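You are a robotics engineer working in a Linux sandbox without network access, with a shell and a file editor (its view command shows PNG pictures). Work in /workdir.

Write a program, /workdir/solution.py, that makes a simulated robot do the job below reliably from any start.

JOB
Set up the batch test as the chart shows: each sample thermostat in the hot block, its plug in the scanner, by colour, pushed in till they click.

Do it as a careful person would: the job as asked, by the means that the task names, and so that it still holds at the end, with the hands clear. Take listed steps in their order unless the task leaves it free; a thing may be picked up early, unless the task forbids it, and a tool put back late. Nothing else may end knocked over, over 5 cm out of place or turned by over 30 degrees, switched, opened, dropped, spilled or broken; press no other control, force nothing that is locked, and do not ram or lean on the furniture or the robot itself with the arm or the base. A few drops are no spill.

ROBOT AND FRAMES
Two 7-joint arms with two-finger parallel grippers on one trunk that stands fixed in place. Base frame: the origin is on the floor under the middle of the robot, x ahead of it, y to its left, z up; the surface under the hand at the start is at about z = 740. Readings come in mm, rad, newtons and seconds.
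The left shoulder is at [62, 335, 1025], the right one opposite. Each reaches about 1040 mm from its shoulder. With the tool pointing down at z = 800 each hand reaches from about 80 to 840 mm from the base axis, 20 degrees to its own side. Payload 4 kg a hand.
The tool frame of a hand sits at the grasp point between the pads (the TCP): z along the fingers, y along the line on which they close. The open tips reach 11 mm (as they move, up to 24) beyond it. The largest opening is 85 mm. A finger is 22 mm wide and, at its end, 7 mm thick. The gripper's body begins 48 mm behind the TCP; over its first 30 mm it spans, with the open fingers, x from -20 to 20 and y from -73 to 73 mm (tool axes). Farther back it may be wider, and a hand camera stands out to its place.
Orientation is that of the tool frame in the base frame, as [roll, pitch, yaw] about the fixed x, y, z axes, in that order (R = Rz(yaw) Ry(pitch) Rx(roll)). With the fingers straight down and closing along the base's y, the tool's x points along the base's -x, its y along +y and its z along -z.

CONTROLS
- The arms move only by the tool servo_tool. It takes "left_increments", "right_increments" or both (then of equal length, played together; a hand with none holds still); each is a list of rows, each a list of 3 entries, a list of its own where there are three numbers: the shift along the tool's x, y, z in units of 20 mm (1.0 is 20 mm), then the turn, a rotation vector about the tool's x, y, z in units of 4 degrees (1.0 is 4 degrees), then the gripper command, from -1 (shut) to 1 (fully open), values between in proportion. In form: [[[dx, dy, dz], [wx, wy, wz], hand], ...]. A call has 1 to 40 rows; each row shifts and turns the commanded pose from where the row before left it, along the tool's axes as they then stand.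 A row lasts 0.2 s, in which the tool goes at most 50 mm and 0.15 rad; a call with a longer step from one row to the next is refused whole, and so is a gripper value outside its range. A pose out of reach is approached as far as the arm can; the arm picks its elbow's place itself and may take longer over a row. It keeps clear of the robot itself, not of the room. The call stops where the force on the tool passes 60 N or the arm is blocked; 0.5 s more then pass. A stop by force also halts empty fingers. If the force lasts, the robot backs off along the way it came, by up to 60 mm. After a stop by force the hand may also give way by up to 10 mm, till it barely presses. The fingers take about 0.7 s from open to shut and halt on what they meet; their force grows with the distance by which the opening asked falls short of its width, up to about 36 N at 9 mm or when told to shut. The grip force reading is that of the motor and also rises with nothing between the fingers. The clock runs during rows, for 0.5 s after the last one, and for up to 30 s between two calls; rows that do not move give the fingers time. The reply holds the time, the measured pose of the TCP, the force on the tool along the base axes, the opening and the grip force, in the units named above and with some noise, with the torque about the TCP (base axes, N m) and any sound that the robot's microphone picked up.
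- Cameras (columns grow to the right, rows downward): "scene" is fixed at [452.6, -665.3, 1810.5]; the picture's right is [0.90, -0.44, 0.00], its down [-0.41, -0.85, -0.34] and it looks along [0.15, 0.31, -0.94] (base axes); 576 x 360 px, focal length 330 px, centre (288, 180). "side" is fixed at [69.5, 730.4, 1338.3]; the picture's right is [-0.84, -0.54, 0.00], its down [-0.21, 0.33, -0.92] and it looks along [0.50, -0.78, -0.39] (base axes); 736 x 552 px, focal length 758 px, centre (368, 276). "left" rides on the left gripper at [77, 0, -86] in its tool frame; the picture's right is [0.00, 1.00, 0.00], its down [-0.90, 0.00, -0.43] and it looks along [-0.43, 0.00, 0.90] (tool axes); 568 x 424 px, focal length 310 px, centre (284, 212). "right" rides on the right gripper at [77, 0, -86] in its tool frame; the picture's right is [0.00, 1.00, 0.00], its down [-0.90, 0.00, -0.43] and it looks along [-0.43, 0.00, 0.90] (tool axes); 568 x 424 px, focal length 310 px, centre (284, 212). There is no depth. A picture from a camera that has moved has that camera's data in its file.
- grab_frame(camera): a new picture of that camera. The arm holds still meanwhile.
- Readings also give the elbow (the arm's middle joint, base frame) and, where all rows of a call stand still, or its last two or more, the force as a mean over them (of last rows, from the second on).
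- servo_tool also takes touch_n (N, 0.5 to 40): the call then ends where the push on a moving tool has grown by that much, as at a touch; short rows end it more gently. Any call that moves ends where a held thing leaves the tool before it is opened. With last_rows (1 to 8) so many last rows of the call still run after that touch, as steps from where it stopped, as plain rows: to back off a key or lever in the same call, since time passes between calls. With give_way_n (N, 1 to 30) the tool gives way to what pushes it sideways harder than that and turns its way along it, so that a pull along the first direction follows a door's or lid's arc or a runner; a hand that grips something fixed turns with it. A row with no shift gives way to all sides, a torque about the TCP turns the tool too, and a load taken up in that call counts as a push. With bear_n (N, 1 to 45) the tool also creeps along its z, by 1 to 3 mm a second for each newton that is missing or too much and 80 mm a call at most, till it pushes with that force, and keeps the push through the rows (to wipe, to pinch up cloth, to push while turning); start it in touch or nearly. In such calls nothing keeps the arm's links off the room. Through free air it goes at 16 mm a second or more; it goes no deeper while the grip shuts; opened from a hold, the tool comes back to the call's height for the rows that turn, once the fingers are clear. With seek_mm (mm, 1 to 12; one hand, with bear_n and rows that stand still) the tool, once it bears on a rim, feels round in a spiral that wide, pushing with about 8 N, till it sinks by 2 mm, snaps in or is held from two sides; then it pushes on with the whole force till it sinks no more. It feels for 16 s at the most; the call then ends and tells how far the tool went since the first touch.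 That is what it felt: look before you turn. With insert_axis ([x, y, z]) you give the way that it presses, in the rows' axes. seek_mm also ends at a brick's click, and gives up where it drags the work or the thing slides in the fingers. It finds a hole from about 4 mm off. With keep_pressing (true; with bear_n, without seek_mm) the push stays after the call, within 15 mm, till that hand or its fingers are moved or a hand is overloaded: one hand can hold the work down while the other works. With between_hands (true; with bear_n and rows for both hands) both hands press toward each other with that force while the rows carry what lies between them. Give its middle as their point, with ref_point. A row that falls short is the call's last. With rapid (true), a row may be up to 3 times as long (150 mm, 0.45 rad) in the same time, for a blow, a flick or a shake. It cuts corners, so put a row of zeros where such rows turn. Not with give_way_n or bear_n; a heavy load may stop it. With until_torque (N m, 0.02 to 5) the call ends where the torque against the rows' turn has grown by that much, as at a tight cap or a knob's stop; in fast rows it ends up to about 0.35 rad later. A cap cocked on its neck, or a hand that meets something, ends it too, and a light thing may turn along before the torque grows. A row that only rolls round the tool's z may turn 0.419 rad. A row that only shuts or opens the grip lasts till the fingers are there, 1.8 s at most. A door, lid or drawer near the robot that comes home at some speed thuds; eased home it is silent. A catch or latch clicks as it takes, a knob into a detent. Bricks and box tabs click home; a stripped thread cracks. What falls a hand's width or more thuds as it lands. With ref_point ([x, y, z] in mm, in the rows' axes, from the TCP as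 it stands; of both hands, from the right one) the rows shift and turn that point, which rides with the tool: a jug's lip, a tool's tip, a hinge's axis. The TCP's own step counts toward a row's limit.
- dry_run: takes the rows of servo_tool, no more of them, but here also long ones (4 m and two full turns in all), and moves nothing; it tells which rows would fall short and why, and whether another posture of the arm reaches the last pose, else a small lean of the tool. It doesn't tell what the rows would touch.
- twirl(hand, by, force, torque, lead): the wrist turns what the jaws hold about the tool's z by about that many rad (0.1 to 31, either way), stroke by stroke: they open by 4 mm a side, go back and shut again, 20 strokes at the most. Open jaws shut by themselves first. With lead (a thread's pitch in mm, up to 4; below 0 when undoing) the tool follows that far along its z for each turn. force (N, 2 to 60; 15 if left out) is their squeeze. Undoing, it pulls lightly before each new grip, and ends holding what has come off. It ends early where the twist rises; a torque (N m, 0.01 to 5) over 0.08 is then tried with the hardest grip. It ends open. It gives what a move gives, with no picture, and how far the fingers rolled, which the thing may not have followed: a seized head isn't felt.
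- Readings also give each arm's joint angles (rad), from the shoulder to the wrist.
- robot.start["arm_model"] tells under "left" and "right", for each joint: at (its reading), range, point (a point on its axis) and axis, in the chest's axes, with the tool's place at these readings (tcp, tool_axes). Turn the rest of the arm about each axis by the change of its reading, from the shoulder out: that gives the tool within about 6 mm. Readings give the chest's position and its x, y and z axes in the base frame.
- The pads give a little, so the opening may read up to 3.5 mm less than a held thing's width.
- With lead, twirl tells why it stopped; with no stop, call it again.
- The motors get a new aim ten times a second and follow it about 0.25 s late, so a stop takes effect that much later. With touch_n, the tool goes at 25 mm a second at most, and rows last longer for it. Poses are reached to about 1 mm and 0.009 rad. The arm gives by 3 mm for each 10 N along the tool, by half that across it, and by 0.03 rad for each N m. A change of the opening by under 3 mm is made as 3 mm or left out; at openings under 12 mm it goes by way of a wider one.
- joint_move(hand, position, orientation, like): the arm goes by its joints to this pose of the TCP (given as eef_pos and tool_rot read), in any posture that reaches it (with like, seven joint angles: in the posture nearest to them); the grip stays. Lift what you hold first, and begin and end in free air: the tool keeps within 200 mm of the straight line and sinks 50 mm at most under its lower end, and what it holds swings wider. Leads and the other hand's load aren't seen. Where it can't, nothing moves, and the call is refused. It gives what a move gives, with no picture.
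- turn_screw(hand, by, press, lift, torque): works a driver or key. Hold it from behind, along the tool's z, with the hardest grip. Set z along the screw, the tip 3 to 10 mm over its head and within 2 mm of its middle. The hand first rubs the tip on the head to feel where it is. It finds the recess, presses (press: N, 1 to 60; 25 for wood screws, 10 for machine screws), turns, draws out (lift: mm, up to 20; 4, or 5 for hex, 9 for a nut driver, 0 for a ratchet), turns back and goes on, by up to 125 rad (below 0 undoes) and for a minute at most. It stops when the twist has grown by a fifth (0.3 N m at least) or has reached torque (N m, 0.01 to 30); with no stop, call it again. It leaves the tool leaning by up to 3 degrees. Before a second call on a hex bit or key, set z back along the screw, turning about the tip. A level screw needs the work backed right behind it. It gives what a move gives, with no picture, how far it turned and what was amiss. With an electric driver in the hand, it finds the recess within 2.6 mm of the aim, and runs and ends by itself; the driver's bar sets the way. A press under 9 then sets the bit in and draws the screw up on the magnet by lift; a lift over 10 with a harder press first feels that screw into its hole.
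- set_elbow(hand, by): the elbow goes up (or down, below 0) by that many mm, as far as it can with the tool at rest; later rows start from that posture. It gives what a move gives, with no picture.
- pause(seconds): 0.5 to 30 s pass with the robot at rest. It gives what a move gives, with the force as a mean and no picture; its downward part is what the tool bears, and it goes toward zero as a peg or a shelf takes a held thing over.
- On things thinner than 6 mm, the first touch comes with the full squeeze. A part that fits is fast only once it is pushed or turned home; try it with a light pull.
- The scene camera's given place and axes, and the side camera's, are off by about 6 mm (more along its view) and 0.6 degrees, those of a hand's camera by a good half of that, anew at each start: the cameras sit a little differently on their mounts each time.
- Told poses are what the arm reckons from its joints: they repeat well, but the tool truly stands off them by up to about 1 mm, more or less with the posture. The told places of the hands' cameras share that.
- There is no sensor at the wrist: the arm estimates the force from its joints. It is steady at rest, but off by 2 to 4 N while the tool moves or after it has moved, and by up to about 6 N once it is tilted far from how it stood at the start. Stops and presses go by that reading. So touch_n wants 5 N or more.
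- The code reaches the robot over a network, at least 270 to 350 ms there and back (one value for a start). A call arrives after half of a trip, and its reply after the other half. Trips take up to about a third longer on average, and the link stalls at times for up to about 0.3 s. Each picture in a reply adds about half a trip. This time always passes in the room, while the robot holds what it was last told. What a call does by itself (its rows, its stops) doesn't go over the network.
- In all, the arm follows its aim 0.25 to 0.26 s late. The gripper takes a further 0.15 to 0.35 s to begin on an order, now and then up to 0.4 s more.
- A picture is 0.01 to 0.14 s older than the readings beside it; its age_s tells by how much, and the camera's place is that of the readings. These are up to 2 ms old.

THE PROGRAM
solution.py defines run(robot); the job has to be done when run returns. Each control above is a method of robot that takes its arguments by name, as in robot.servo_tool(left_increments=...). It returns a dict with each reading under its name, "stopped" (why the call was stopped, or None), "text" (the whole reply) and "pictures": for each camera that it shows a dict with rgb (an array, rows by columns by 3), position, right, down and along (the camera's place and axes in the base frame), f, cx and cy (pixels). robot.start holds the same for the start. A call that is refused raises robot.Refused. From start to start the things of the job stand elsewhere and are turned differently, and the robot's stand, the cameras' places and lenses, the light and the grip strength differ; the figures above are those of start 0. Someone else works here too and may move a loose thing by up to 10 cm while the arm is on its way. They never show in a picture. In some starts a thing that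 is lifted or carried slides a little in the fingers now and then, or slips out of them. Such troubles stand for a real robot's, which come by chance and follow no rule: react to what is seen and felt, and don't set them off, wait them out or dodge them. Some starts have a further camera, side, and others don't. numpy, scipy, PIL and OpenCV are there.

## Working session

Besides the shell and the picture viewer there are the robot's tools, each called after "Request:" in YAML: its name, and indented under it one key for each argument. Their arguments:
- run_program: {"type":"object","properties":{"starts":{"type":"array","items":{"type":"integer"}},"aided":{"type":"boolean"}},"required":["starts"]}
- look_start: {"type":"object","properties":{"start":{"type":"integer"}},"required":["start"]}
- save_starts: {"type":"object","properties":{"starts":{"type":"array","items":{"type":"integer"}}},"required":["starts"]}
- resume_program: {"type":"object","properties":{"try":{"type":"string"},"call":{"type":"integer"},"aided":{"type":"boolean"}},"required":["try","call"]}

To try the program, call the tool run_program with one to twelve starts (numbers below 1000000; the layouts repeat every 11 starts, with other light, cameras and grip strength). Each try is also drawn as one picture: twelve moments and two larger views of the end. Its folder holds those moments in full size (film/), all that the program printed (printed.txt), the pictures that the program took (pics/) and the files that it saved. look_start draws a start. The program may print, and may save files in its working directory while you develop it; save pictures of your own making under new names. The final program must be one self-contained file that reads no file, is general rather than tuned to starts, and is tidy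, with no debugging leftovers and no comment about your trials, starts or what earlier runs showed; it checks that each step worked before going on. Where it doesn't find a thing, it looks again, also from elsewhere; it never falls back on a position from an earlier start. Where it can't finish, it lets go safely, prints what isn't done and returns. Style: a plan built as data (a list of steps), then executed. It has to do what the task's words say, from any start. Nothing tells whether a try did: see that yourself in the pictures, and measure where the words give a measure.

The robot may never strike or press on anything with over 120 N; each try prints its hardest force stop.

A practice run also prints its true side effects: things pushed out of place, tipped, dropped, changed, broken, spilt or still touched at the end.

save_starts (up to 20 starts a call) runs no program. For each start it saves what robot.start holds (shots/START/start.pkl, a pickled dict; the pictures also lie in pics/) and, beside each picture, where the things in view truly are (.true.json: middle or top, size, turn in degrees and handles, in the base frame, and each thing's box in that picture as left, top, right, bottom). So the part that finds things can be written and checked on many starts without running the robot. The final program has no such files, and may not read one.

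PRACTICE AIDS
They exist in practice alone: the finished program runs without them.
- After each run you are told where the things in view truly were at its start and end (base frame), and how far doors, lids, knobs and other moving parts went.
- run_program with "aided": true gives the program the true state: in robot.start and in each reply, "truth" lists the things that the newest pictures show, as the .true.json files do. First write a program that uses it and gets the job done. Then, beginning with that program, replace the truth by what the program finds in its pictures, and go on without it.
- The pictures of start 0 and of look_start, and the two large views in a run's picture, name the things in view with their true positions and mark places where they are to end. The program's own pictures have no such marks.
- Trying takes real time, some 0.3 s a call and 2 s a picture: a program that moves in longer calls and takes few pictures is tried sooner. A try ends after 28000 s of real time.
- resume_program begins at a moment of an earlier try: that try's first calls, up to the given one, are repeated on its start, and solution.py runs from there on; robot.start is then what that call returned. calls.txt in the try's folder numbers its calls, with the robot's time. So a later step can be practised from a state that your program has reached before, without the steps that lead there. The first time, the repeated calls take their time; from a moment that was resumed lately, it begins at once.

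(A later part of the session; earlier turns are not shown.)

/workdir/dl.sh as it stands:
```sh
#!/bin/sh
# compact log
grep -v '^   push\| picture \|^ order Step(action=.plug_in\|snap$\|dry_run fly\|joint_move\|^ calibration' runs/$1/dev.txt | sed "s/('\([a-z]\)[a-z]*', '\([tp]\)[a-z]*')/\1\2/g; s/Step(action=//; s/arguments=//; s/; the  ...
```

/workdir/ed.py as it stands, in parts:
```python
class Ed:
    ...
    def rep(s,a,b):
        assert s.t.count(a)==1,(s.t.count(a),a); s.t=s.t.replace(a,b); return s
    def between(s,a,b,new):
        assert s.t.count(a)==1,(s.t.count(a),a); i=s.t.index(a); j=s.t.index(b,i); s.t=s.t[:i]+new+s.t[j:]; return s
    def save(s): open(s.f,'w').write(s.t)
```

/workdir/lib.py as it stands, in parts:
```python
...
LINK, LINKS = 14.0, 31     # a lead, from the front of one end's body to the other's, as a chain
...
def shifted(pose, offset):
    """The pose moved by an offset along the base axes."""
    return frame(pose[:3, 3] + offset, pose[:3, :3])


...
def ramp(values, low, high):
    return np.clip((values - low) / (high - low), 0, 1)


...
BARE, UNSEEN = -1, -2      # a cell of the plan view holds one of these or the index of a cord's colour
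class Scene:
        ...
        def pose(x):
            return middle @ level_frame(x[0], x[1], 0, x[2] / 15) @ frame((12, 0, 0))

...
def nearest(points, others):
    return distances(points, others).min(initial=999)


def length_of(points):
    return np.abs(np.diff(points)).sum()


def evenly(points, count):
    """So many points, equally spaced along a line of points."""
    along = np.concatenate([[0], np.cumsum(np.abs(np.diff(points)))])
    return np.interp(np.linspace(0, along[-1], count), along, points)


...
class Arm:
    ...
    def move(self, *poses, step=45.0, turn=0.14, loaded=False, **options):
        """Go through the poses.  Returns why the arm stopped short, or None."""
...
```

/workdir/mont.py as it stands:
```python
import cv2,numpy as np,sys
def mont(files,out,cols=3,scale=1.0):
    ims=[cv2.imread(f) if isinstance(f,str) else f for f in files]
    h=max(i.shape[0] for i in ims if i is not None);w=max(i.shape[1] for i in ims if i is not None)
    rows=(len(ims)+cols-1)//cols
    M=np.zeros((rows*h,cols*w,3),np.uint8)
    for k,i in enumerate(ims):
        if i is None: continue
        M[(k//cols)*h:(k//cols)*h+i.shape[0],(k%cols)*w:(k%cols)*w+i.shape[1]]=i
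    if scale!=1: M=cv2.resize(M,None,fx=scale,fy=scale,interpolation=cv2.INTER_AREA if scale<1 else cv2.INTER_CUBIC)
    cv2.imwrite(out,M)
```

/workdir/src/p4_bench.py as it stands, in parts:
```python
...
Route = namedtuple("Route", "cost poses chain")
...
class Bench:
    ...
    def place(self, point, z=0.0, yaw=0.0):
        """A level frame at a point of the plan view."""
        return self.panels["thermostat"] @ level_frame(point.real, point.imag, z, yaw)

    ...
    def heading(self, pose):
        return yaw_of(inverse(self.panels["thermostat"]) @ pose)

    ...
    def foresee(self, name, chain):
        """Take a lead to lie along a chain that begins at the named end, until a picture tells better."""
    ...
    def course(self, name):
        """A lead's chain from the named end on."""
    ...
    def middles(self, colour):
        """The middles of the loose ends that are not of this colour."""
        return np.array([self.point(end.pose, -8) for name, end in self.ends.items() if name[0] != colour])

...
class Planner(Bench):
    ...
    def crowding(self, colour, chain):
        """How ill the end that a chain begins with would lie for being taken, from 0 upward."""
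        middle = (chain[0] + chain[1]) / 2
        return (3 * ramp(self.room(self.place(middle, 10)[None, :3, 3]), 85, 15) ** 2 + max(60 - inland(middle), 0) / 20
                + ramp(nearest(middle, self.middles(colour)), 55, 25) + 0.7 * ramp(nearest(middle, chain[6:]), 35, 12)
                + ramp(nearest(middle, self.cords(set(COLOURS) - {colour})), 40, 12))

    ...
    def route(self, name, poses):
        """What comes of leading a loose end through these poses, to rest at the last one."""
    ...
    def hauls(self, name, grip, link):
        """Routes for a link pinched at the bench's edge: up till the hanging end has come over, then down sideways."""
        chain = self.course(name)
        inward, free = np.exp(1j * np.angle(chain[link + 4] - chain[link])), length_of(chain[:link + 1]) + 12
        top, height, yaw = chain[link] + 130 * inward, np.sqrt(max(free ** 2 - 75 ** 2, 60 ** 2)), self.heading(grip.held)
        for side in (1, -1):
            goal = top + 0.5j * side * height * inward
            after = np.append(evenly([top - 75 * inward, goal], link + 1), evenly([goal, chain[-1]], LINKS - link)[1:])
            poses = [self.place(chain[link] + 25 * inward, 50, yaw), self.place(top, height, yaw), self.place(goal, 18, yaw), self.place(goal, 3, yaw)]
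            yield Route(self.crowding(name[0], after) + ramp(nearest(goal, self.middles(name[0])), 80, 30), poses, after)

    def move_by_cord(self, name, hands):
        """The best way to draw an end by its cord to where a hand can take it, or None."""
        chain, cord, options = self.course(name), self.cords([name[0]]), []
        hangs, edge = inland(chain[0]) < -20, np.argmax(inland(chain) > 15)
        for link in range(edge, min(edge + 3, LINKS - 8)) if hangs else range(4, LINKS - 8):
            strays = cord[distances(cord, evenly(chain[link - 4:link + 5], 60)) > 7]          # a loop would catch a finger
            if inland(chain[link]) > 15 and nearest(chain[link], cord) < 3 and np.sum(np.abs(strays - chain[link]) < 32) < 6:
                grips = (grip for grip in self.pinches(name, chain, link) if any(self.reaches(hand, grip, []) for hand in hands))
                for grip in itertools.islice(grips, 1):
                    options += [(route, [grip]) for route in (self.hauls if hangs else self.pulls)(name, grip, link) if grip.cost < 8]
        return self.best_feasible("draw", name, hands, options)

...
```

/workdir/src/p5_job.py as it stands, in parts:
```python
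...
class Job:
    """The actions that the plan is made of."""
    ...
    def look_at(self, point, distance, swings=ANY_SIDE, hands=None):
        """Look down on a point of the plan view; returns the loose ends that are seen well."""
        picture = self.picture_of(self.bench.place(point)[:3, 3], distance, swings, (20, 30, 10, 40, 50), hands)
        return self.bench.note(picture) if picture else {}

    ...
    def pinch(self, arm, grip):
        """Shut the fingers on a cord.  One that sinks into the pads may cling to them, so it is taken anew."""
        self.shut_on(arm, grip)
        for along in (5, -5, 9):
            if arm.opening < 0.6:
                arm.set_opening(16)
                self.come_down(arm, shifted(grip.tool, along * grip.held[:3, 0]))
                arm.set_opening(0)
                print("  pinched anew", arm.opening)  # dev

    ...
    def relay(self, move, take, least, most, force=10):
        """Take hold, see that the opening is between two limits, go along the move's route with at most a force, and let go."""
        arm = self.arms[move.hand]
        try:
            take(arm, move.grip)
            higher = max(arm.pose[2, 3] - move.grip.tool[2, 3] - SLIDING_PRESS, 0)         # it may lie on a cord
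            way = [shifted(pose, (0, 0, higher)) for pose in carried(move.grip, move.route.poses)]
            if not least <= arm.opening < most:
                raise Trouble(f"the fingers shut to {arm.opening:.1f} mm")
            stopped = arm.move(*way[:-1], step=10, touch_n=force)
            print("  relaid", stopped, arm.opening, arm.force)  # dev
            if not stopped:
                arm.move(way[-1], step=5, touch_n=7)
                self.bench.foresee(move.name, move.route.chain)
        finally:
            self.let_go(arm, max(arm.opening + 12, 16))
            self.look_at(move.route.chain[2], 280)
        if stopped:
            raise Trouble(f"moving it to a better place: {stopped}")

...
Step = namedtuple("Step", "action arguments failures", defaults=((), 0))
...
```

```bash
cd /workdir && cut -c1-190 runs/027_start35/dev.txt | grep -v "^ marks\|^ order\|search/look_at\|push " | sed 's/; the commanded.*//' | head -50; grep  "picture.*\(relay\|confirm\)" runs/027_start35/dev.txt | awk '{print substr($1,2)}' | head -6 | xargs python view.py 027_start35 --raw
```

```text
   .3 picture right _prep/look_at/picture_of/picture_from None
   .9 picture right connect/examine/look_at/picture_of None
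 pins {('blue', 'plug'): set()} 0
  ('blue', 'plug') plan right draw (-215-74j) heading 3 tilt 10 opening 24 cost 0.4 route 0.00 [-86.-58.j -99.+47.j] z 211
   .15 picture right plug_in/line_up/confirm/picture_from None
  pinched anew 0.4
   .32 servo_tool right plug_in/perform/draw/relay/pinch/come_down/move 407.6 [380.8, -336.2, 765.9] 16.4 [-2.6, -2.8, -1.0] stopped in row 4 (right hand): the force on the tool changed by a
  pinched anew 0.4
  pinched anew 0.4
   .40 servo_tool right plug_in/perform/draw/relay/move 428.9 [482.2, -416.7, 961.0] 0.4 [-1.3, -2.5, -6.5] stopped in row 26 (right hand): the force on the tool changed by as much as was as
  relaid stopped in row 26 (right hand): the force on the tool changed by as much as was asked
   .41 servo_tool right plug_in/perform/draw/relay/let_go/set_opening/move 431.6 [483.0, -417.0, 960.0] 16.4 [-2.0, -1.2, -2.0] None thud
   .45 picture right plug_in/perform/draw/relay None
plug_in blue plug: moving it to a better place: stopped in row 26 (right hand): the force on the tool changed by as much as was asked
  ('blue', 'plug') plan right draw (-209-63j) heading -0 tilt 10 opening 24 cost 0.4 route 0.00 [-79.-63.j -79.+42.j] z 211
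   .51 picture right plug_in/line_up/confirm/picture_from None
   .60 servo_tool right plug_in/perform/draw/relay/pinch/come_down/move 458.1 [398.6, -339.3, 765.9] 16.0 [-2.8, -1.4, -0.4] stopped in row 5 (right hand): the force on the tool changed by a
  pinched anew 0.4
  pinched anew 0.4
  pinched anew 0.0
   .74 servo_tool right plug_in/perform/draw/relay/move 486.4 [479.2, -422.1, 948.1] 0.0 [0.1, -2.3, -7.5] stopped in row 25 (right hand): the force on the tool changed by as much as was ask
  relaid stopped in row 25 (right hand): the force on the tool changed by as much as was asked
   .75 servo_tool right plug_in/perform/draw/relay/let_go/set_opening/move 489.3 [479.6, -422.1, 946.7] 16.0 [-1.5, -1.4, -0.6] None thud
   .79 picture right plug_in/perform/draw/relay None
plug_in blue plug: moving it to a better place: stopped in row 25 (right hand): the force on the tool changed by as much as was asked
  ('blue', 'plug') plan right draw (-206-71j) heading -0 tilt 10 opening 24 cost 0.4 route 0.00 [-76.-68.j -79.+38.j] z 211
   .85 picture right plug_in/line_up/confirm/picture_from None
   .96 servo_tool right plug_in/perform/draw/relay/pinch/come_down/move 519.4 [396.0, -346.2, 765.9] 16.4 [-1.1, -1.6, 0.9] stopped in row 4 (right hand): the force on the tool changed by as
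  pinched anew 0.0
   .102 servo_tool right plug_in/perform/draw/relay/pinch/come_down/move 527.8 [388.7, -339.4, 766.0] 16.0 [-2.2, -2.0, -1.2] stopped in row 1 (right hand): the force on the tool changed by 
  pinched anew 0.0
   .106 servo_tool right plug_in/perform/draw/relay/pinch/come_down/move 533.8 [398.2, -349.1, 765.9] 16.0 [-1.6, -0.9, -0.5] stopped in row 4 (right hand): the force on the tool changed by 
  pinched anew 0.0
  relaid None 0.0 [-1.  -3.  -0.3]
   .115 picture right plug_in/perform/draw/relay None
  ('blue', 'plug') plan right take_home (-208-70j) heading 179 tilt 15 opening 27 cost 1.0 route 0.05 [-175. -94.j  -75.-164.j  -73.-337.j] z 62
   .118 picture right plug_in/line_up/confirm/picture_from None
   .128 picture right plug_in/perform/take_home/carry None
  in hand 0.75 0.41 13.2 [-2.2 -0.8 -1.9]
   .136 servo_tool right plug_in/perform/take_home/insert/press/move 610.1 [334.5, -662.0, 808.7] 12.8 [-9.5, 7.8, 4.2] None snap
   .143 picture right plug_in/depth/depths/picture_of None
 depths plug {'blue': (0.25, 0.54)}
Not done: red thermostat, red plug, yellow thermostat, yellow plug, green thermostat, green plug, white thermostat, white plug
```

View /workdir/v/a.png

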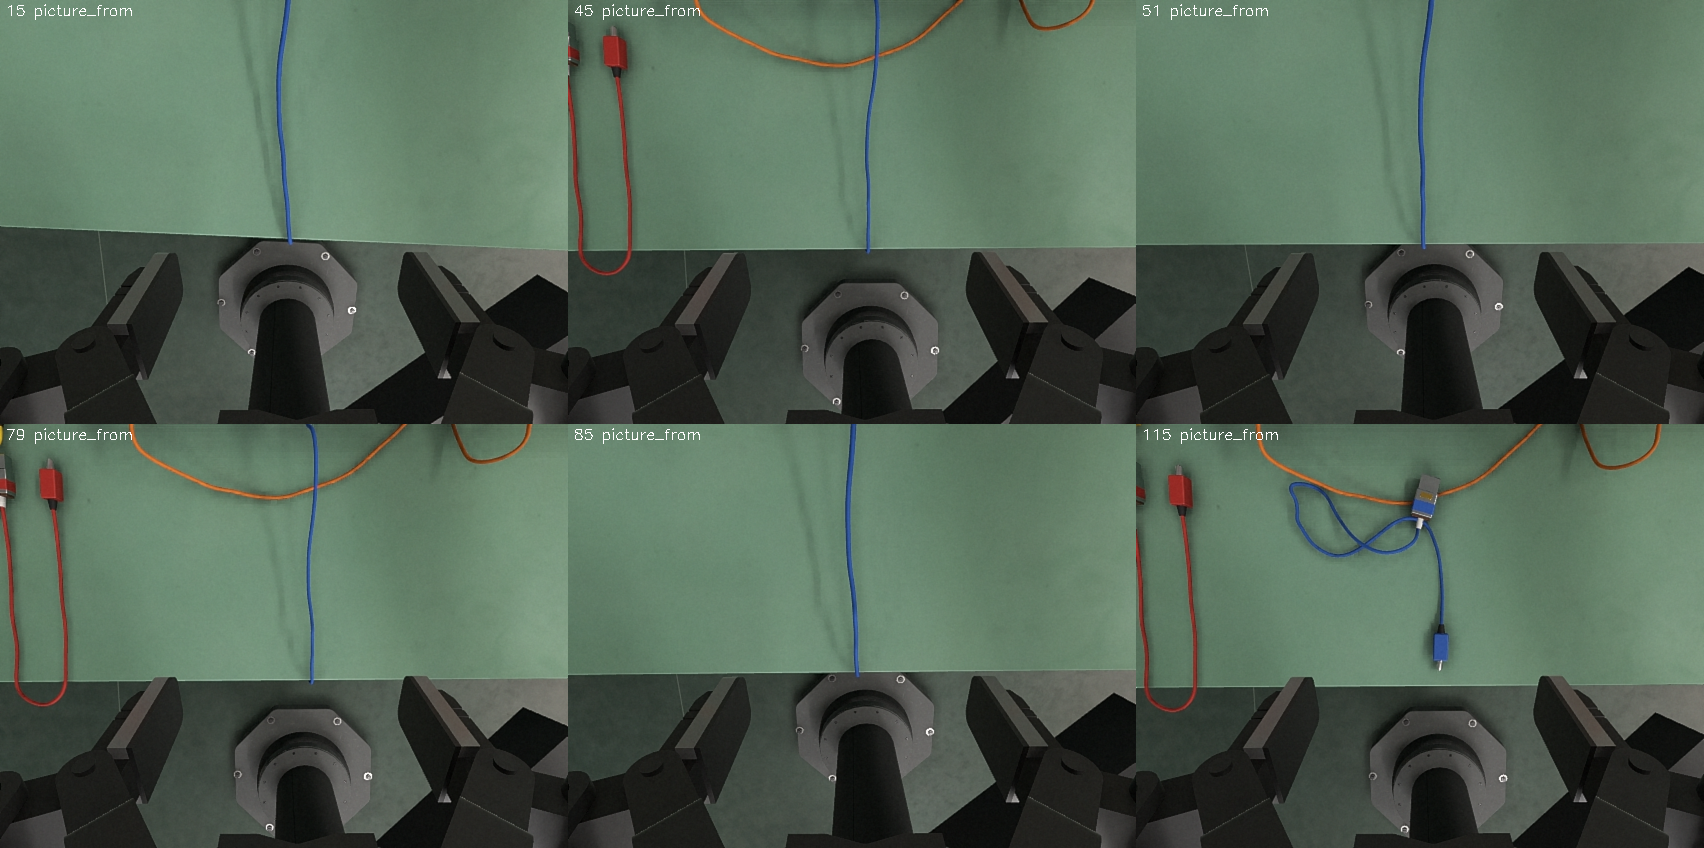

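```bash
cd /workdir && python - <<'E'
from ed import Ed
e=Ed('p4_bench.py')
e.between('''        chain = self.course(name)
        inward, free''','''    def move_by_cord''','''        chain, yaw = self.course(name), self.heading(grip.held)
        top, free = chain[min(link + 14, LINKS - 2)], length_of(chain[:link + 1]) + 25
        inward, height = np.exp(1j * np.angle(top - chain[link])), np.sqrt(max(free ** 2 - 140 ** 2, 60 ** 2))
        for side in (1, -1):
            goal = top - (80 + 0.5j * side * height) * inward
            after = np.append(evenly([top - 140 * inward, goal], link + 1), evenly([goal, chain[-1]], LINKS - link)[1:])
            poses = [self.place(point, z, yaw) for point, z in ((chain[link + 2], 50), (top, height), (goal, 18), (goal, 3))]
            yield Route(self.crowding(name[0], after) + ramp(nearest(goal, self.middles(name[0])), 80, 30), poses, after)

''')
e.save()
e=Ed('p5_job.py')
e.rep('''            if not stopped:
                arm.move(way[-1], step=5, touch_n=7)
                self.bench.foresee(move.name, move.route.chain)
''','''            if stopped and arm.pose[2, 3] > way[-2][2, 3] + 30:            # it is hauled as high as the cord allows
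                stopped = arm.move(way[-2], step=10, touch_n=force)
            arm.move(shifted(arm.aim, (0, 0, way[-1][2, 3] - arm.aim[2, 3])) if stopped else way[-1], step=5, touch_n=7)
            if not stopped:
                self.bench.foresee(move.name, move.route.chain)
''')
e.rep('''        for along in (5, -5, 9):
''','''        for along in (5, -5):
''')
e.save()
E
cat > x_foo.py <<'E'

def make_plan():
    return [Step("restore"), Step("prep"), Step("plug_in", (("blue", "thermostat"),)), Step("connect", ("blue",))]


def _prep(self):
    self.begun = set(self.bench.plugged)
    self.pushed_home.discard(("blue", "thermostat")); self.done.discard(("blue", "thermostat"))
    self.bench.ends.pop(("blue", "plug"), None)
    self.bench.cells[self.bench.cells == 4] = BARE
    self.look_at(-110 - 70j, 280)


Job.prep = _prep
E
cat x_state.py x_foo.py > x_all.py; ./build.sh x_all.py
```

```text
(no output)
```

Request:
resume_program:
  try: "026_start35"
  call: 217

```text
start 35: the program ran to its end; ended at 517 s after 87 calls; force stops 0; side effects: none; picture: runs/028_start35/film.png
truly, at the start (base frame, mm): red test lead middle [589.0, -193.0, 742.0]; red sample thermostat middle [686.0, -262.0, 745.0], turned -136.0 degrees; red test plug middle [652.0, -291.0, 745.0], turned -136.0 degrees; orange test lead middle [402.0, -517.0, 742.0]; orange sample thermostat middle [582.0, -381.0, 745.0], turned -53.0 degrees; orange test plug middle [221.0, -653.0, 745.0], turned 127.0 degrees; yellow test lead middle [700.0, -199.0, 742.0]; yellow sample thermostat middle [762.0, -285.0, 745.0], turned -139.0 degrees; yellow test plug middle [727.0, -312.0, 745.0], turned -139.0 degrees; green test lead middle [47.0, -772.0, 742.0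]; green sample thermostat middle [166.0, -774.0, 745.0], turned -101.0 degrees; green test plug middle [155.0, -816.0, 745.0], turned -102.0 degrees; blue test lead middle [387.0, -401.0, 742.0]; blue sample thermostat middle [520.0, -218.0, 745.0], turned -36.0 degrees; blue test plug middle [254.0, -583.0, 745.0], turned 144.0 degrees; white test lead middle [247.0, -796.0, 742.0]
truly, at the end (base frame, mm): red test lead middle [589.0, -193.0, 742.0]; red sample thermostat middle [686.0, -262.0, 745.0], turned -136.0 degrees; red test plug middle [652.0, -291.0, 745.0], turned -136.0 degrees; orange test lead middle [488.0, -472.0, 754.0]; orange sample thermostat middle [628.0, -390.0, 785.0], turned -135.0 degrees; orange test plug middle [424.0, -591.0, 785.0], turned -135.0 degrees; yellow test lead middle [700.0, -199.0, 742.0]; yellow sample thermostat middle [762.0, -285.0, 745.0], turned -139.0 degrees; yellow test plug middle [727.0, -312.0, 745.0], turned -139.0 degrees; green test lead middle [47.0, -772.0, 742.0]; green sample thermostat middle [166.0, -774.0, 745.0], turned -101.0 degrees; green test plug middle [155.0, -816.0, 745.0], turned -102.0 degrees; blue test lead middle [414.0, -551.0, 759.0]; blue sample thermostat middle [539.0, -479.0, 785.0], turned -135.0 degrees; blue test plug middle [343.0, -671.0, 785.0], turned -135.0 degrees; white test lead middle [247.0, -796.0, 742.0]
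Not done: red thermostat, red plug, yellow thermostat, yellow plug, green thermostat, green plug, white thermo
```

```bash
cd /workdir && ls && [ -d src_v5 ] || cp -r src src_v5; cd /workdir && ./build.sh && wc -l src/*.py solution.py && cat build.sh && cat st.sh
```

```text
base.py
build.sh
cal0.pkl
dev_tail.py
dl.sh
ed.py
geo.py
lg.py
lib.py
lib_v1.py
mkstate.py
mont.py
pics
planview.py
replay.py
runs
shots
solution.py
src
src_v1
src_v3
src_v4
st.sh
start0
t1.py
t10.py
t11.py
t12.py
t13.py
t14.py
t15.py
t16.py
t17.py
t18.py
t19.py
t2.py
t20.py
t3.py
t4.py
t5.py
t6.py
t7.py
t8.py
t9.py
v
view.py
x_all.py
x_foo.py
x_len.py
x_peek.py
x_pinch.py
x_slide.py
x_state.py
   154 src/p0_head.py
   232 src/p1_vision.py
   324 src/p2_ends.py
   126 src/p3_arm.py
   494 src/p4_bench.py
   522 src/p5_job.py
  1918 solution.py
  3770 total
#!/bin/sh
cd /workdir && cat src/p*.py > lib.py
if [ "$1" = final ]; then grep -v '# dev$' lib.py > solution.py; else cat lib.py dev_tail.py $1 > solution.py; fi
#!/bin/sh
# moves that were not plain, and troubles
for r in "$@"; do echo "== $r"; ./dl.sh $r 150 | grep -v "^ depths\|^ marks\|^ order\|^ pins {[^{]*} 0$\|pick_up\|in hand\|relaid None\|twelve\|opening \(27\|32\) cost [0-3]\.[0-9] route 0" | sed 's/ plan / /; s/right/R/; s/left/L/; s/heading/hd/; s/take_home/home/; s/opening/op/; s/ z [0-9]*$//; s/ home \(.*route [0-9.]*\).*/ home \1/' | uniq -c | sed 's/^ *1 //'; done
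```

```bash
cd /workdir && cat src/p5_job.py
```

```text
# ----------------------------------------------------------------------------- doing the job

SAFE_HEIGHT = BENCH_HEIGHT + 150
SURVEY_SPOTS = (-110 - 20j, -110 - 300j, -70 - 530j, 90 - 530j, -70 + 240j, 90 + 250j)
ANY_SIDE = (0, 0.6, -0.6, 1.2, -1.2)
PUSH_LIMIT = 48.0
RIM_FORCE = 12.0           # a nose that has not entered at this push stands on the socket's rim
SNAG_FORCE = 13.0          # a cord that holds a carried end back by this much has caught on something
SEATED = -1.8              # an end that stands farther out of its socket than this is not home


def view_of(target, distance, heading, tilt):
    """The tool's pose from which its camera sees a place just ahead of the fingers."""
    rotation = hand_down(heading, tilt)
    sight = rotation @ rot(1, 0.15) @ CAMERA_LOOK
    return frame(target - distance * sight - rotation @ CAMERA_MOUNT, rotation)


def parking_place(hand):
    side = 1 if hand == "left" else -1
    return frame((330, side * 600, 1060), hand_down(side * 0.4, 0))


class Job:
    """The actions that the plan is made of."""

    def __init__(self, robot):
        self.robot, self.bench = robot, None
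        self.arms = {hand: Arm(robot, hand) for hand in HANDS}
        self.mounts = {hand: np.zeros(6) for hand in HANDS}
        self.views, self.calibrated, self.parked, self.working = [], set(), set(), "right"
        self.tried = {name: [] for name in NAMES}
        self.begun, self.pushed_home, self.done = set(), set(), set()
        self.next_lead, self.waits = None, dict.fromkeys(COLOURS, 0)

    # ------------------------------------------------------------------ getting about

    def hands(self):
        """Both hands, the one at work first."""
        return sorted(HANDS, key=lambda hand: hand != self.working)

    def travel(self, hand, pose):
        """Bring an empty hand to a pose, over the top of everything, with the other one out of the way."""
        for other in HANDS:
            if other != hand:
                self.park(other)
        self.parked.discard(hand)
        self.working = hand
        self.fly(self.arms[hand], pose)
        return self.arms[hand]

    def fly(self, arm, pose):
        def raised(low):
            high = shifted(low, (0, 0, max(0, SAFE_HEIGHT - low[2, 3])))
            return [high, shifted(high, -max(0, self.bench.point(low).real) * self.bench.panels["plug"][:3, 0])]

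        arm.ask_opening(FULL_OPENING)
        leaving, arriving = raised(arm.aim), raised(pose)[::-1] + [pose]
        short = np.linalg.norm(pose[:2, 3] - arm.aim[:2, 3]) < 60 and self.bench.hand_room(between([arm.aim, pose], 20, 0.2), FULL_OPENING) > 5
        way = [pose] if short else leaving + arriving
        if not arm.can_follow(way) or arm.move(*way):
            arm.move(*raised(arm.aim))
            arm.swing_to(arriving[0] if in_reach(arm.hand, arriving[:1]) else arriving[1])
            stopped = arm.move(*arriving[1:])
            if stopped:
                raise Trouble(f"the {arm.hand} hand did not get to its place: {stopped}")

    def park(self, hand):
        if hand not in self.parked:
            if self.bench is None:
                self.arms[hand].swing_to(parking_place(hand))
            else:
                self.fly(self.arms[hand], parking_place(hand))
            self.parked.add(hand)

    def stand_clear(self):
        for hand in HANDS:
            self.park(hand)

    # ------------------------------------------------------------------ looking

    def find_boxes(self):
        """Place the boxes roughly from whichever cameras show them, then closely with a hand's camera."""
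        self.stand_clear()
        cameras = self.robot.start["pictures"]
        pictures = [Picture(data) for data in cameras.values()]
        pictures += [Picture(self.robot.grab_frame(camera=camera)["pictures"][camera]) for camera in cameras if camera not in HANDS]
        for _, hot_block in guess_station(pictures):
            self.bench, self.views = Planner(hot_block), []
            try:
                return self.calibrate(min(HANDS, key=lambda hand: np.linalg.norm(self.bench.panels["plug"][:3, 3] - SHOULDERS[hand])))
            except Trouble:
                self.stand_clear()
        raise Trouble("the hot block and the scanner are not to be seen")

    def calibrate(self, hand):
        """Measure the boxes' places, and how the hand's camera sits, from several sides."""
        if hand in self.calibrated:
            return
        bench = self.bench
        kinds = sorted(KINDS, key=lambda kind: np.linalg.norm(bench.panels[kind][:3, 3] - SHOULDERS[hand]))
        for kind in kinds[:1] if self.calibrated else kinds:
            panel = bench.panels[kind]
            for swing, tilts in ((55, (30, 45)), (20, (55, 45)), (-20, (55, 45)), (-55, (30, 45)), (0, (15, 25, 35))):
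                poses = [view_of(apply(panel, (0, y, 80)), 200, yaw_of(panel) + np.radians(swing), np.radians(tilt))
                         for y in (0, 50, -50) for tilt in tilts]
                pose = next((pose for pose in poses if in_reach(hand, [pose])), None)
                if pose is not None and (kind == kinds[0] or abs(swing) == 20):
                    self.views.append((hand, self.travel(hand, pose).picture()))
        panels, mounts = bench.panels, self.mounts
        for search in (16, 6, 3):
            panels, mounts, marks, misfit = adjust_station(self.views, panels, mounts, search)
        print(" calibration", hand, marks, round(misfit, 2), np.round(mounts[hand], 1), [np.round([*panel[:3, 3], np.degrees(yaw_of(panel))], 2) for panel in panels.values()])  # dev
        if misfit > 0.8 or min(marks.values()) < 8:
            raise Trouble("the labels of the boxes are not where they were expected")
        bench.panels, self.mounts = panels, mounts
        self.calibrated.add(hand)

    def picture_from(self, hand, pose):
        self.calibrate(hand)
        return self.travel(hand, pose).picture().correct(self.mounts[hand])

    def picture_of(self, target, distance, swings, tilts, hands=None):
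        """A picture of a place by the first of these hands that can get a clear sight of it, or None."""
        heading = yaw_of(self.bench.panels["thermostat"])
        hands = hands or sorted(HANDS, key=lambda hand: np.linalg.norm(target - SHOULDERS[hand]) - 150 * (hand == self.working))
        for hand, tilt, swing in itertools.product(hands, tilts, swings):
            pose = view_of(target, distance, heading + swing, np.radians(tilt))
            if in_reach(hand, [pose]) and self.bench.hand_room([pose], FULL_OPENING) > 15 and self.bench.in_sight(pose, target):
                return self.picture_from(hand, pose)
        return None

    def look_at(self, point, distance, swings=ANY_SIDE, hands=None):
        """Look down on a point of the plan view; returns the loose ends that are seen well."""
        picture = self.picture_of(self.bench.place(point)[:3, 3], distance, swings, (20, 30, 10, 40, 50), hands)
        return self.bench.note(picture) if picture else {}

    def survey(self):
        """Map the leads."""
        for spot in SURVEY_SPOTS:
            self.look_at(spot, 300)

    def search(self, name):
        """Look for a loose end: from several sides where its cord leads, then all over the bench."""
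        bench = self.bench
        for swings in (ANY_SIDE, (1.0, 1.5), (-1.0, -1.5)):
            if name not in bench.ends and bench.pose_of(partner(name)) is not None:
                chain = bench.course(name)
                tip = off_boxes(next((point for point in chain[1:] if inland(point) > 0), chain[-1]))
                self.look_at(tip + 10 * np.exp(1j * np.angle(tip - complex(500, -BOX_SPACING / 2))), 250, swings)
                if name not in bench.ends and inland(chain[0]) < -20 and inland(bench.course(name)[0]) < -20:
                    return         # it hangs over the edge
        for spot in SURVEY_SPOTS:
            if name not in bench.ends:
                self.look_at(spot, 280)

    def examine(self, name):
        """Look closely wherever a lead comes near another loose one."""
        line = evenly(self.bench.course(name), 60)
        near = line[(distances(line, self.bench.cords(self.bench.loose(name[0]))) < 22) & (inland(line) > 5)]
        while len(near):
            spot = near[np.abs(near - near[0]) < 70].mean()
            self.look_at(spot - 15, 200)
            near = near[np.abs(near - spot) > 70]

    def depths(self, kind, colours, swings=(0, 0.25, -0.25)):
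        """How far the ends of these colours stand out of their sockets (below 0); None for an empty socket."""
        sockets = {colour: self.bench.socket((colour, kind)) for colour in colours}
        target = np.mean([apply(socket, (-15, 0, 12)) for socket in sockets.values()], axis=0)
        picture = self.picture_of(target, 185, swings, (30, 25, 35, 40))
        if picture is None:
            raise Trouble(f"no hand can look at the {BOXES[kind].name}")
        marks, pixels = find_marks(picture, self.bench.panels[kind], kind, 5)
        if len(marks) > 2:         # the labels show by how much the hand truly stands off its reading
            picture.centre += np.median(pixels - picture.project(apply(self.bench.panels[kind], marks)), axis=0)
        print(" marks", len(marks), picture.centre)  # dev
        self.bench.note(picture)
        scene = Scene(picture, self.bench.panels["thermostat"])
        fits = {colour: scene.slide_fit((colour, kind), socket, -13, 3) for colour, socket in sockets.items()}
        print(" depths", kind, {colour: (float(depth), round(float(score), 2)) for colour, (depth, score) in fits.items()})  # dev
        return {colour: depth if score > 0.13 else None for colour, (depth, score) in fits.items()}

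    def depth(self, name):
        """The same for one end; a bad result is checked from another side."""
        for swings in ((0, 0.25, -0.25), (0.4, -0.4, 0)):
            depth = self.depths(name[1], name[:1], swings)[name[0]]
            if depth is not None and depth > SEATED:
                break
        return depth

    # ------------------------------------------------------------------ handling a lead

    def confirm(self, move, fussy):
        """Look closely at what a move is to grip.  Returns the move brought up to date, or None if it no longer fits."""
        bench, name, grip, by_cord = self.bench, move.name, move.grip, move.action == "draw"
        hover, was, point = shifted(grip.tool, (0, 0, HOVER)), bench.ends.get(name), bench.point(grip.held)
        clutter = bench.clutter(bench.things_near(point, name, by_cord), grip)
        if bench.in_sight(hover, apply(grip.held, corners((-8, 8), (-8, 8), (2,))) if by_cord else end_corners(was.pose, name[1])):
            seen = bench.note(self.picture_from(move.hand, hover))
        else:
            seen = self.look_at(bench.point(grip.held, -10), 200, ANY_SIDE + (1.8, -1.8), [move.hand])
        if by_cord:
            cord = bench.cords([name[0]])
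            gap = nearest(point, cord)
            if gap > 12:
                return None
            change = bench.place(cord[np.abs(cord - point) < gap + 2].mean()) @ inverse(bench.place(point))
        elif name in seen:
            change = seen[name].pose @ inverse(was.pose)
            if (abs(bench.point(seen[name].pose, -PIVOT) - bench.point(was.pose, -PIVOT)) > 12
                    or abs(yaw_of(change)) > 0.25 or seen[name].on_edge != was.on_edge):
                return None
        else:
            bench.ends.pop(name, None)
            self.look_at(bench.point(was.pose), 280)
            self.search(name)
            return None
        grip = grip._replace(tool=change @ grip.tool, held=change @ grip.held)
        if fussy and bench.clutter(bench.things_near(point, name, by_cord), grip) > clutter + 2:
            return None
        return move._replace(grip=grip) if bench.hand_room([grip.tool], grip.opening) > 2 else None

    def line_up(self, name):
        """Choose the next move for an end and hover over it, once a look has confirmed it."""
        self.search(name)
        for attempt in range(6):
            move = self.bench.move_by_cord(name, self.hands()) if attempt == 4 else None      # the end will not show well
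            move = move or self.bench.next_move(name, self.hands(), self.tried[name])
            if move is None:
                raise Trouble("no hand can get at it" if name in self.bench.ends else "it is nowhere to be seen")
            print(" ", name, "plan", move.hand, move.action, np.round(self.bench.point(move.grip.held)), "heading %.0f" % np.degrees(self.bench.heading(move.grip.tool)), "tilt %.0f" % np.degrees(np.arccos(-move.grip.tool[2, 2])), "opening %.0f cost %.1f route %.2f" % (move.grip.opening, move.grip.cost, move.route.cost), np.round([self.bench.point(p) for p in move.route.poses[1:-1]][:3]), "z %.0f" % (move.route.poses[1][2, 3] - 740))  # dev
            move = self.confirm(move, fussy=attempt < 3)
            if move is not None:
                hover = shifted(move.grip.tool, (0, 0, HOVER))
                arm = self.arms[move.hand]
                if np.linalg.norm(arm.aim[:3, 3] - hover[:3, 3]) > 20 or np.linalg.norm(turn_between(arm.aim, hover)) > 0.3:
                    self.travel(move.hand, hover)
                way = [move.grip.tool] + carried(move.grip, move.route.poses)
                if not arm.can_follow(way):
                    arm.swing_to(hover)
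                if arm.can_follow(way):
                    return move
                self.tried[name].append(move.action)
        raise Trouble("it does not stay in sight and in reach")

    def come_down(self, arm, tool, leeway=3.5):
        """Lower the fingers to a pose, by touch for the last part of the way."""
        stopped = arm.move(shifted(tool, (0, 0, 16)), step=15)
        for _ in range(3):
            if not stopped and np.linalg.norm(arm.pose[:3, 3] - tool[:3, 3]) > 1.3:
                arm.aim = arm.pose
                stopped = arm.move(tool, step=4, touch_n=8)
        if arm.pose[2, 3] > tool[2, 3] + leeway:
            raise Trouble("the fingers met something on the way down")

    def shut_on(self, arm, grip):
        arm.set_opening(grip.opening)
        self.come_down(arm, grip.tool)
        arm.set_opening(0)

    def rest_on(self, arm, grip):
        arm.set_opening(0)
        self.come_down(arm, grip.tool, leeway=10)

    def pinch(self, arm, grip):
        """Shut the fingers on a cord.  One that sinks into the pads may cling to them, so it is taken anew."""
        self.shut_on(arm, grip)
        for along in (5, -5):
            if arm.opening < 0.6:
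                arm.set_opening(16)
                self.come_down(arm, shifted(grip.tool, along * grip.held[:3, 0]))
                arm.set_opening(0)
                print("  pinched anew", arm.opening)  # dev

    def let_go(self, arm, opening):
        """Open the fingers and draw them back and up."""
        arm.set_opening(opening)
        back = arm.aim @ frame((0, 0, -15))
        arm.move(back, shifted(back, (0, 0, 60)), step=15)

    def relay(self, move, take, least, most, force=10):
        """Take hold, see that the opening is between two limits, go along the move's route with at most a force, and let go."""
        arm = self.arms[move.hand]
        try:
            take(arm, move.grip)
            higher = max(arm.pose[2, 3] - move.grip.tool[2, 3] - SLIDING_PRESS, 0)         # it may lie on a cord
            way = [shifted(pose, (0, 0, higher)) for pose in carried(move.grip, move.route.poses)]
            if not least <= arm.opening < most:
                raise Trouble(f"the fingers shut to {arm.opening:.1f} mm")
            stopped = arm.move(*way[:-1], step=10, touch_n=force)
            print("  relaid", stopped, arm.opening, arm.force)  # dev
            if stopped and arm.pose[2, 3] > way[-2][2, 3] + 30:            # it is hauled as high as the cord allows
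                stopped = arm.move(way[-2], step=10, touch_n=force)
            arm.move(shifted(arm.aim, (0, 0, way[-1][2, 3] - arm.aim[2, 3])) if stopped else way[-1], step=5, touch_n=7)
            if not stopped:
                self.bench.foresee(move.name, move.route.chain)
        finally:
            self.let_go(arm, max(arm.opening + 12, 16))
            self.look_at(move.route.chain[2], 280)
        if stopped:
            raise Trouble(f"moving it to a better place: {stopped}")

    def draw(self, move):
        """Pinch the cord and pull it, so that the end trails to a free place."""
        self.relay(move, self.pinch, -np.inf, 7)

    def slide(self, move):
        """Press the shut fingers lightly on an end and take it along the bench to a free place."""
        self.relay(move, self.rest_on, -np.inf, 7, force=22)

    def shift(self, move):
        """Lift an end a little by its body and lay it in a free place."""
        self.relay(move, self.shut_on, 8, move.grip.width + 3)

    def pick_up(self, arm, name, grip):
        """Grip an end by its body.  Returns the grip as it came out."""
        self.shut_on(arm, grip)
        if not -2.7 < arm.opening - SHAPES[name[1]].width < 1.5:
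            raise Trouble(f"the fingers shut to {arm.opening:.1f} mm on it")
        aside = (inverse(arm.pose) @ grip.held)[1, 3]
        return grip._replace(tool=shifted(arm.pose, aside * arm.pose[:3, 1]))

    def carry(self, arm, name, grip, poses):
        """Lead a held end through poses, then look whether it has slid.  Returns the grip as it is now."""
        pull = min(SNAG_FORCE + 5 * (self.tried[name].count("take_home") - 1), 23)
        for part in (poses[:1], poses[1:]):
            stopped = arm.move(*carried(grip, part), step=20, turn=0.1, touch_n=pull)
            if stopped or arm.opening < 6:
                raise Trouble(f"carrying it: {stopped or 'it slipped out'}")
        scene = Scene(arm.picture().correct(self.mounts[arm.hand]), self.bench.panels["thermostat"])
        ahead, score = scene.slide_fit(name, arm.pose @ inverse(grip.tool) @ grip.held, -12, 12)
        print("  in hand", ahead, round(score, 2), arm.opening, arm.force)  # dev
        return grip._replace(held=grip.held @ frame((ahead, 0, 0))) if score > 0.1 and abs(ahead) > 1.5 else grip

    def press(self, arm, axis, home, rim):
        """Push toward the tool's pose home, in short steps that give way sideways: a step past the click,
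        or till it goes no farther.  Returns how far the tool got past home (below 0: short of it)."""
        past_click = False
        for _ in range(22):
            depth, force = axis[:3, 0] @ (arm.pose[:3, 3] - home[:3, 3]), axis[:3, :3].T @ arm.force
            print("   push", np.round(axis[:3, :3].T @ (arm.pose[:3, 3] - home[:3, 3]), 1), np.round(force, 1), arm.opening, arm.clicked)  # dev
            if past_click or depth > 3 or -force[0] > (RIM_FORCE if depth < rim else PUSH_LIMIT):
                break
            past_click = arm.clicked
            ease = np.sign(force[1:]) * np.maximum(np.abs(force[1:]) - 2, 0) / 5
            arm.move(shifted(arm.aim, axis[:3, :3] @ (3, *np.clip(ease, -1.5, 1.5))), step=2, loaded=True)
        arm.move(arm.pose, step=5, loaded=True)
        return depth

    def insert(self, arm, name, grip):
        """Push the held end into its socket, feeling for the socket if the nose meets its rim."""
        socket, nose = self.bench.socket(name), SHAPES[name[1]].nose
        home, = carried(grip, [socket @ frame((0, 0, 0.3))])
        stopped = arm.move(shifted(home, -(nose + APPROACH_GAP) * socket[:3, 0]), step=10)
        if stopped:
            raise Trouble(f"bringing it before its socket: {stopped}")
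        arm.clicked = False
        arm.move(shifted(home, -(nose + 2) * socket[:3, 0]), step=3)
        arm.move(shifted(home, -(nose - 4) * socket[:3, 0]), step=2, loaded=True)
        for seeks in range(3):
            if self.press(arm, socket, home, 2.5 - nose) > 2.5 - nose or arm.clicked:
                return
            if seeks < 2:
                arm.seek(socket[:3, 0], 4 + 2 * seeks)
        raise Trouble("its nose did not find the socket")

    def put_down(self, arm, grip):
        """Lay whatever the fingers hold on the bench, away from the panels and back toward where it came from."""
        pose = arm.pose @ inverse(grip.tool) @ grip.held
        point, height = self.bench.point(pose), pose[2, 3] - BENCH_HEIGHT
        if arm.opening > 6 and height > 15:
            if point.real < 15:
                point += 1j * np.clip((self.bench.point(grip.held) - point).imag, -50, 50)
                point = complex(-120, point.imag) if off_boxes(point + 90) != point + 90 else point
            arm.move(*carried(grip, [self.bench.place(point, height, self.bench.heading(pose))]), step=15, touch_n=SNAG_FORCE)
            arm.move(shifted(arm.aim, (0, 0, 7 - height)), step=5, touch_n=7)
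        return self.bench.point(arm.pose)

    def take_home(self, move):
        """Carry an end to its socket and push it in."""
        arm, name, grip = self.arms[move.hand], move.name, move.grip
        try:
            grip = self.pick_up(arm, name, grip)
            grip = self.carry(arm, name, grip, move.route.poses[:-1])
            self.insert(arm, name, grip)
        except Trouble:
            point = self.put_down(arm, grip)
            self.let_go(arm, max(arm.opening + 8, grip.opening))
            del self.bench.ends[name]
            self.look_at(point, 280)
            raise
        if arm.clicked:
            self.pushed_home.add(name)
        self.let_go(arm, SHAPES[name[1]].width + 10)
        del self.bench.ends[name]
        self.bench.plugged.add(name)
        self.bench.foresee(name, move.route.chain)

    def push_from_behind(self, name, depth):
        """Shut the fingers round the boot of an end that stands in its socket, and push on the back of its body.

        The flatter the fingers lie, the harder the wrist can push."""
        socket, shape = self.bench.socket(name), SHAPES[name[1]]
        for tilt, hand in itertools.product(np.radians((50, 40, 30, 20)), self.hands()):
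            home = fingers_at(socket, -shape.length, -1 - 22 * np.sin(tilt), tilt, 6)
            start = shifted(home, (depth - 2.5) * socket[:3, 0])
            if in_reach(hand, [shifted(start, (0, 0, HOVER)), start, shifted(home, 15 * socket[:3, 0])]):
                self.calibrate(hand)
                arm = self.travel(hand, shifted(start, (0, 0, HOVER)))
                arm.clicked = False
                arm.set_opening(26)
                if not (arm.move(shifted(start, (0, 0, 25)), step=15) or arm.move(start, step=4, touch_n=8)):
                    arm.set_opening(4)
                    if self.press(arm, socket, home, -99) > -3 or arm.clicked:
                        self.pushed_home.add(name)
                self.let_go(arm, 24)
                return
        raise Trouble("no hand can get behind it")

    # ------------------------------------------------------------------ the steps for a lead

    def perform(self, move):
        self.tried[move.name].append(move.action)
        getattr(self, move.action)(move)

    def connect(self, colour):
        """Size up a lead; returns the steps for the end that is to go next, and for the rest of the lead."""
        bench, again, self.next_lead = self.bench, [Step("connect", (colour,))], colour
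        names = [(colour, kind) for kind in KINDS if (colour, kind) not in self.begun]
        for name in names:
            self.search(name)
        if all(bench.pose_of((colour, kind)) is None for kind in KINDS):
            raise Trouble("the lead is nowhere to be seen")
        self.examine(names[0])
        pins = {name: bench.pinning(name) for name in names}
        unpinned = [name for name in names if not pins[name]]
        print(" pins", pins, self.waits[colour])  # dev
        if any(pins.values()) and self.waits[colour] < (1 if unpinned else 2):         # the lead on top goes first
            self.waits[colour] += 1
            self.next_lead = min(set().union(*pins.values()))
            return again
        for name in names if len(names) > 1 else ():
            move = bench.next_move(name, self.hands(), self.tried[name])
            if move is not None and move.action in ("slide", "draw") and self.tried[name].count("free") < 4:
                self.tried[name].append("free")
                return [Step("free", (name,))] + again
        name = min(unpinned or names, key=lambda name: bench.awkwardness(name, self.hands()))
        self.begun.add(name)
        return [Step("plug_in", (name,))] + again * (len(names) > 1)

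    def free(self, name):
        """Bring an end within grasp while the other one is still loose, if a closer look bears out the need."""
        move = self.line_up(name)
        if move.action in DETOURS:
            self.perform(move)

    def plug_in(self, name):
        """Get one end into its socket, so that it is heard to click and seen to be home."""
        for _ in range(4):
            if name not in self.bench.plugged:
                self.perform(self.line_up(name))
        if name not in self.bench.plugged:
            raise Trouble("it could not be brought to where a hand can take it")
        for pushes in range(3):
            depth = self.depth(name)
            if depth is None:
                self.bench.plugged.remove(name)
                self.pushed_home.discard(name)
                raise Trouble("it did not stay in its socket")
            if name in self.pushed_home and depth > SEATED - 0.5 * pushes:
                self.done.add(name)
                return
            if pushes < 2:
                self.push_from_behind(name, depth)
        raise Trouble("it does not go home")

    def inspect(self):
        """See that every end is home; returns the steps that put the others right."""
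        for kind in KINDS:
            for colour, depth in self.depths(kind, COLOURS).items():
                if (colour, kind) in self.done and (depth is None or depth < SEATED):
                    print("INSPECT", colour, kind, depth)  # dev
                    self.done.remove((colour, kind))
        return [Step("plug_in", (name,)) for name in NAMES if name not in self.done]


# ----------------------------------------------------------------------------- the plan

Step = namedtuple("Step", "action arguments failures", defaults=((), 0))
ATTEMPTS = 3


def make_plan():
    return ([Step("find_boxes"), Step("survey")]
            + [Step("connect", (colour,)) for colour in COLOURS]
            + [Step("inspect"), Step("inspect"), Step("stand_clear")])


def take_next(plan, job):
    """The next step.  The leads may be connected in any order, so the one that suits best goes first."""
    leads = list(itertools.takewhile(lambda step: step.action == "connect", plan))
    leads = [step for step in leads if step.arguments == (job.next_lead,)] or leads
    step = min(leads, key=lambda step: job.bench.untimeliness(*step.arguments)) if len(leads) > 1 else (leads or plan)[0]
    print(" order", step, [(s.arguments[0][0], round(float(job.bench.untimeliness(*s.arguments)), 2)) for s in leads if len(leads) > 1])  # dev
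    plan.remove(step)
    return step


def run(robot):
    job, plan = Job(robot), make_plan()
    while plan:
        step = take_next(plan, job)
        try:
            plan[:0] = getattr(job, step.action)(*step.arguments) or []
        except (Trouble, robot.Refused) as trouble:
            print(f"{step.action} {' '.join(np.ravel(step.arguments))}: {trouble}")
            if step.failures + 1 < ATTEMPTS:
                plan.insert(0, step._replace(failures=step.failures + 1))
            elif step.action == "find_boxes":
                plan = plan[-1:]
    missing = [" ".join(name) for name in NAMES if name not in job.done]
    print("Not done: " + ", ".join(missing) if missing else "All twelve ends are plugged in.")
```

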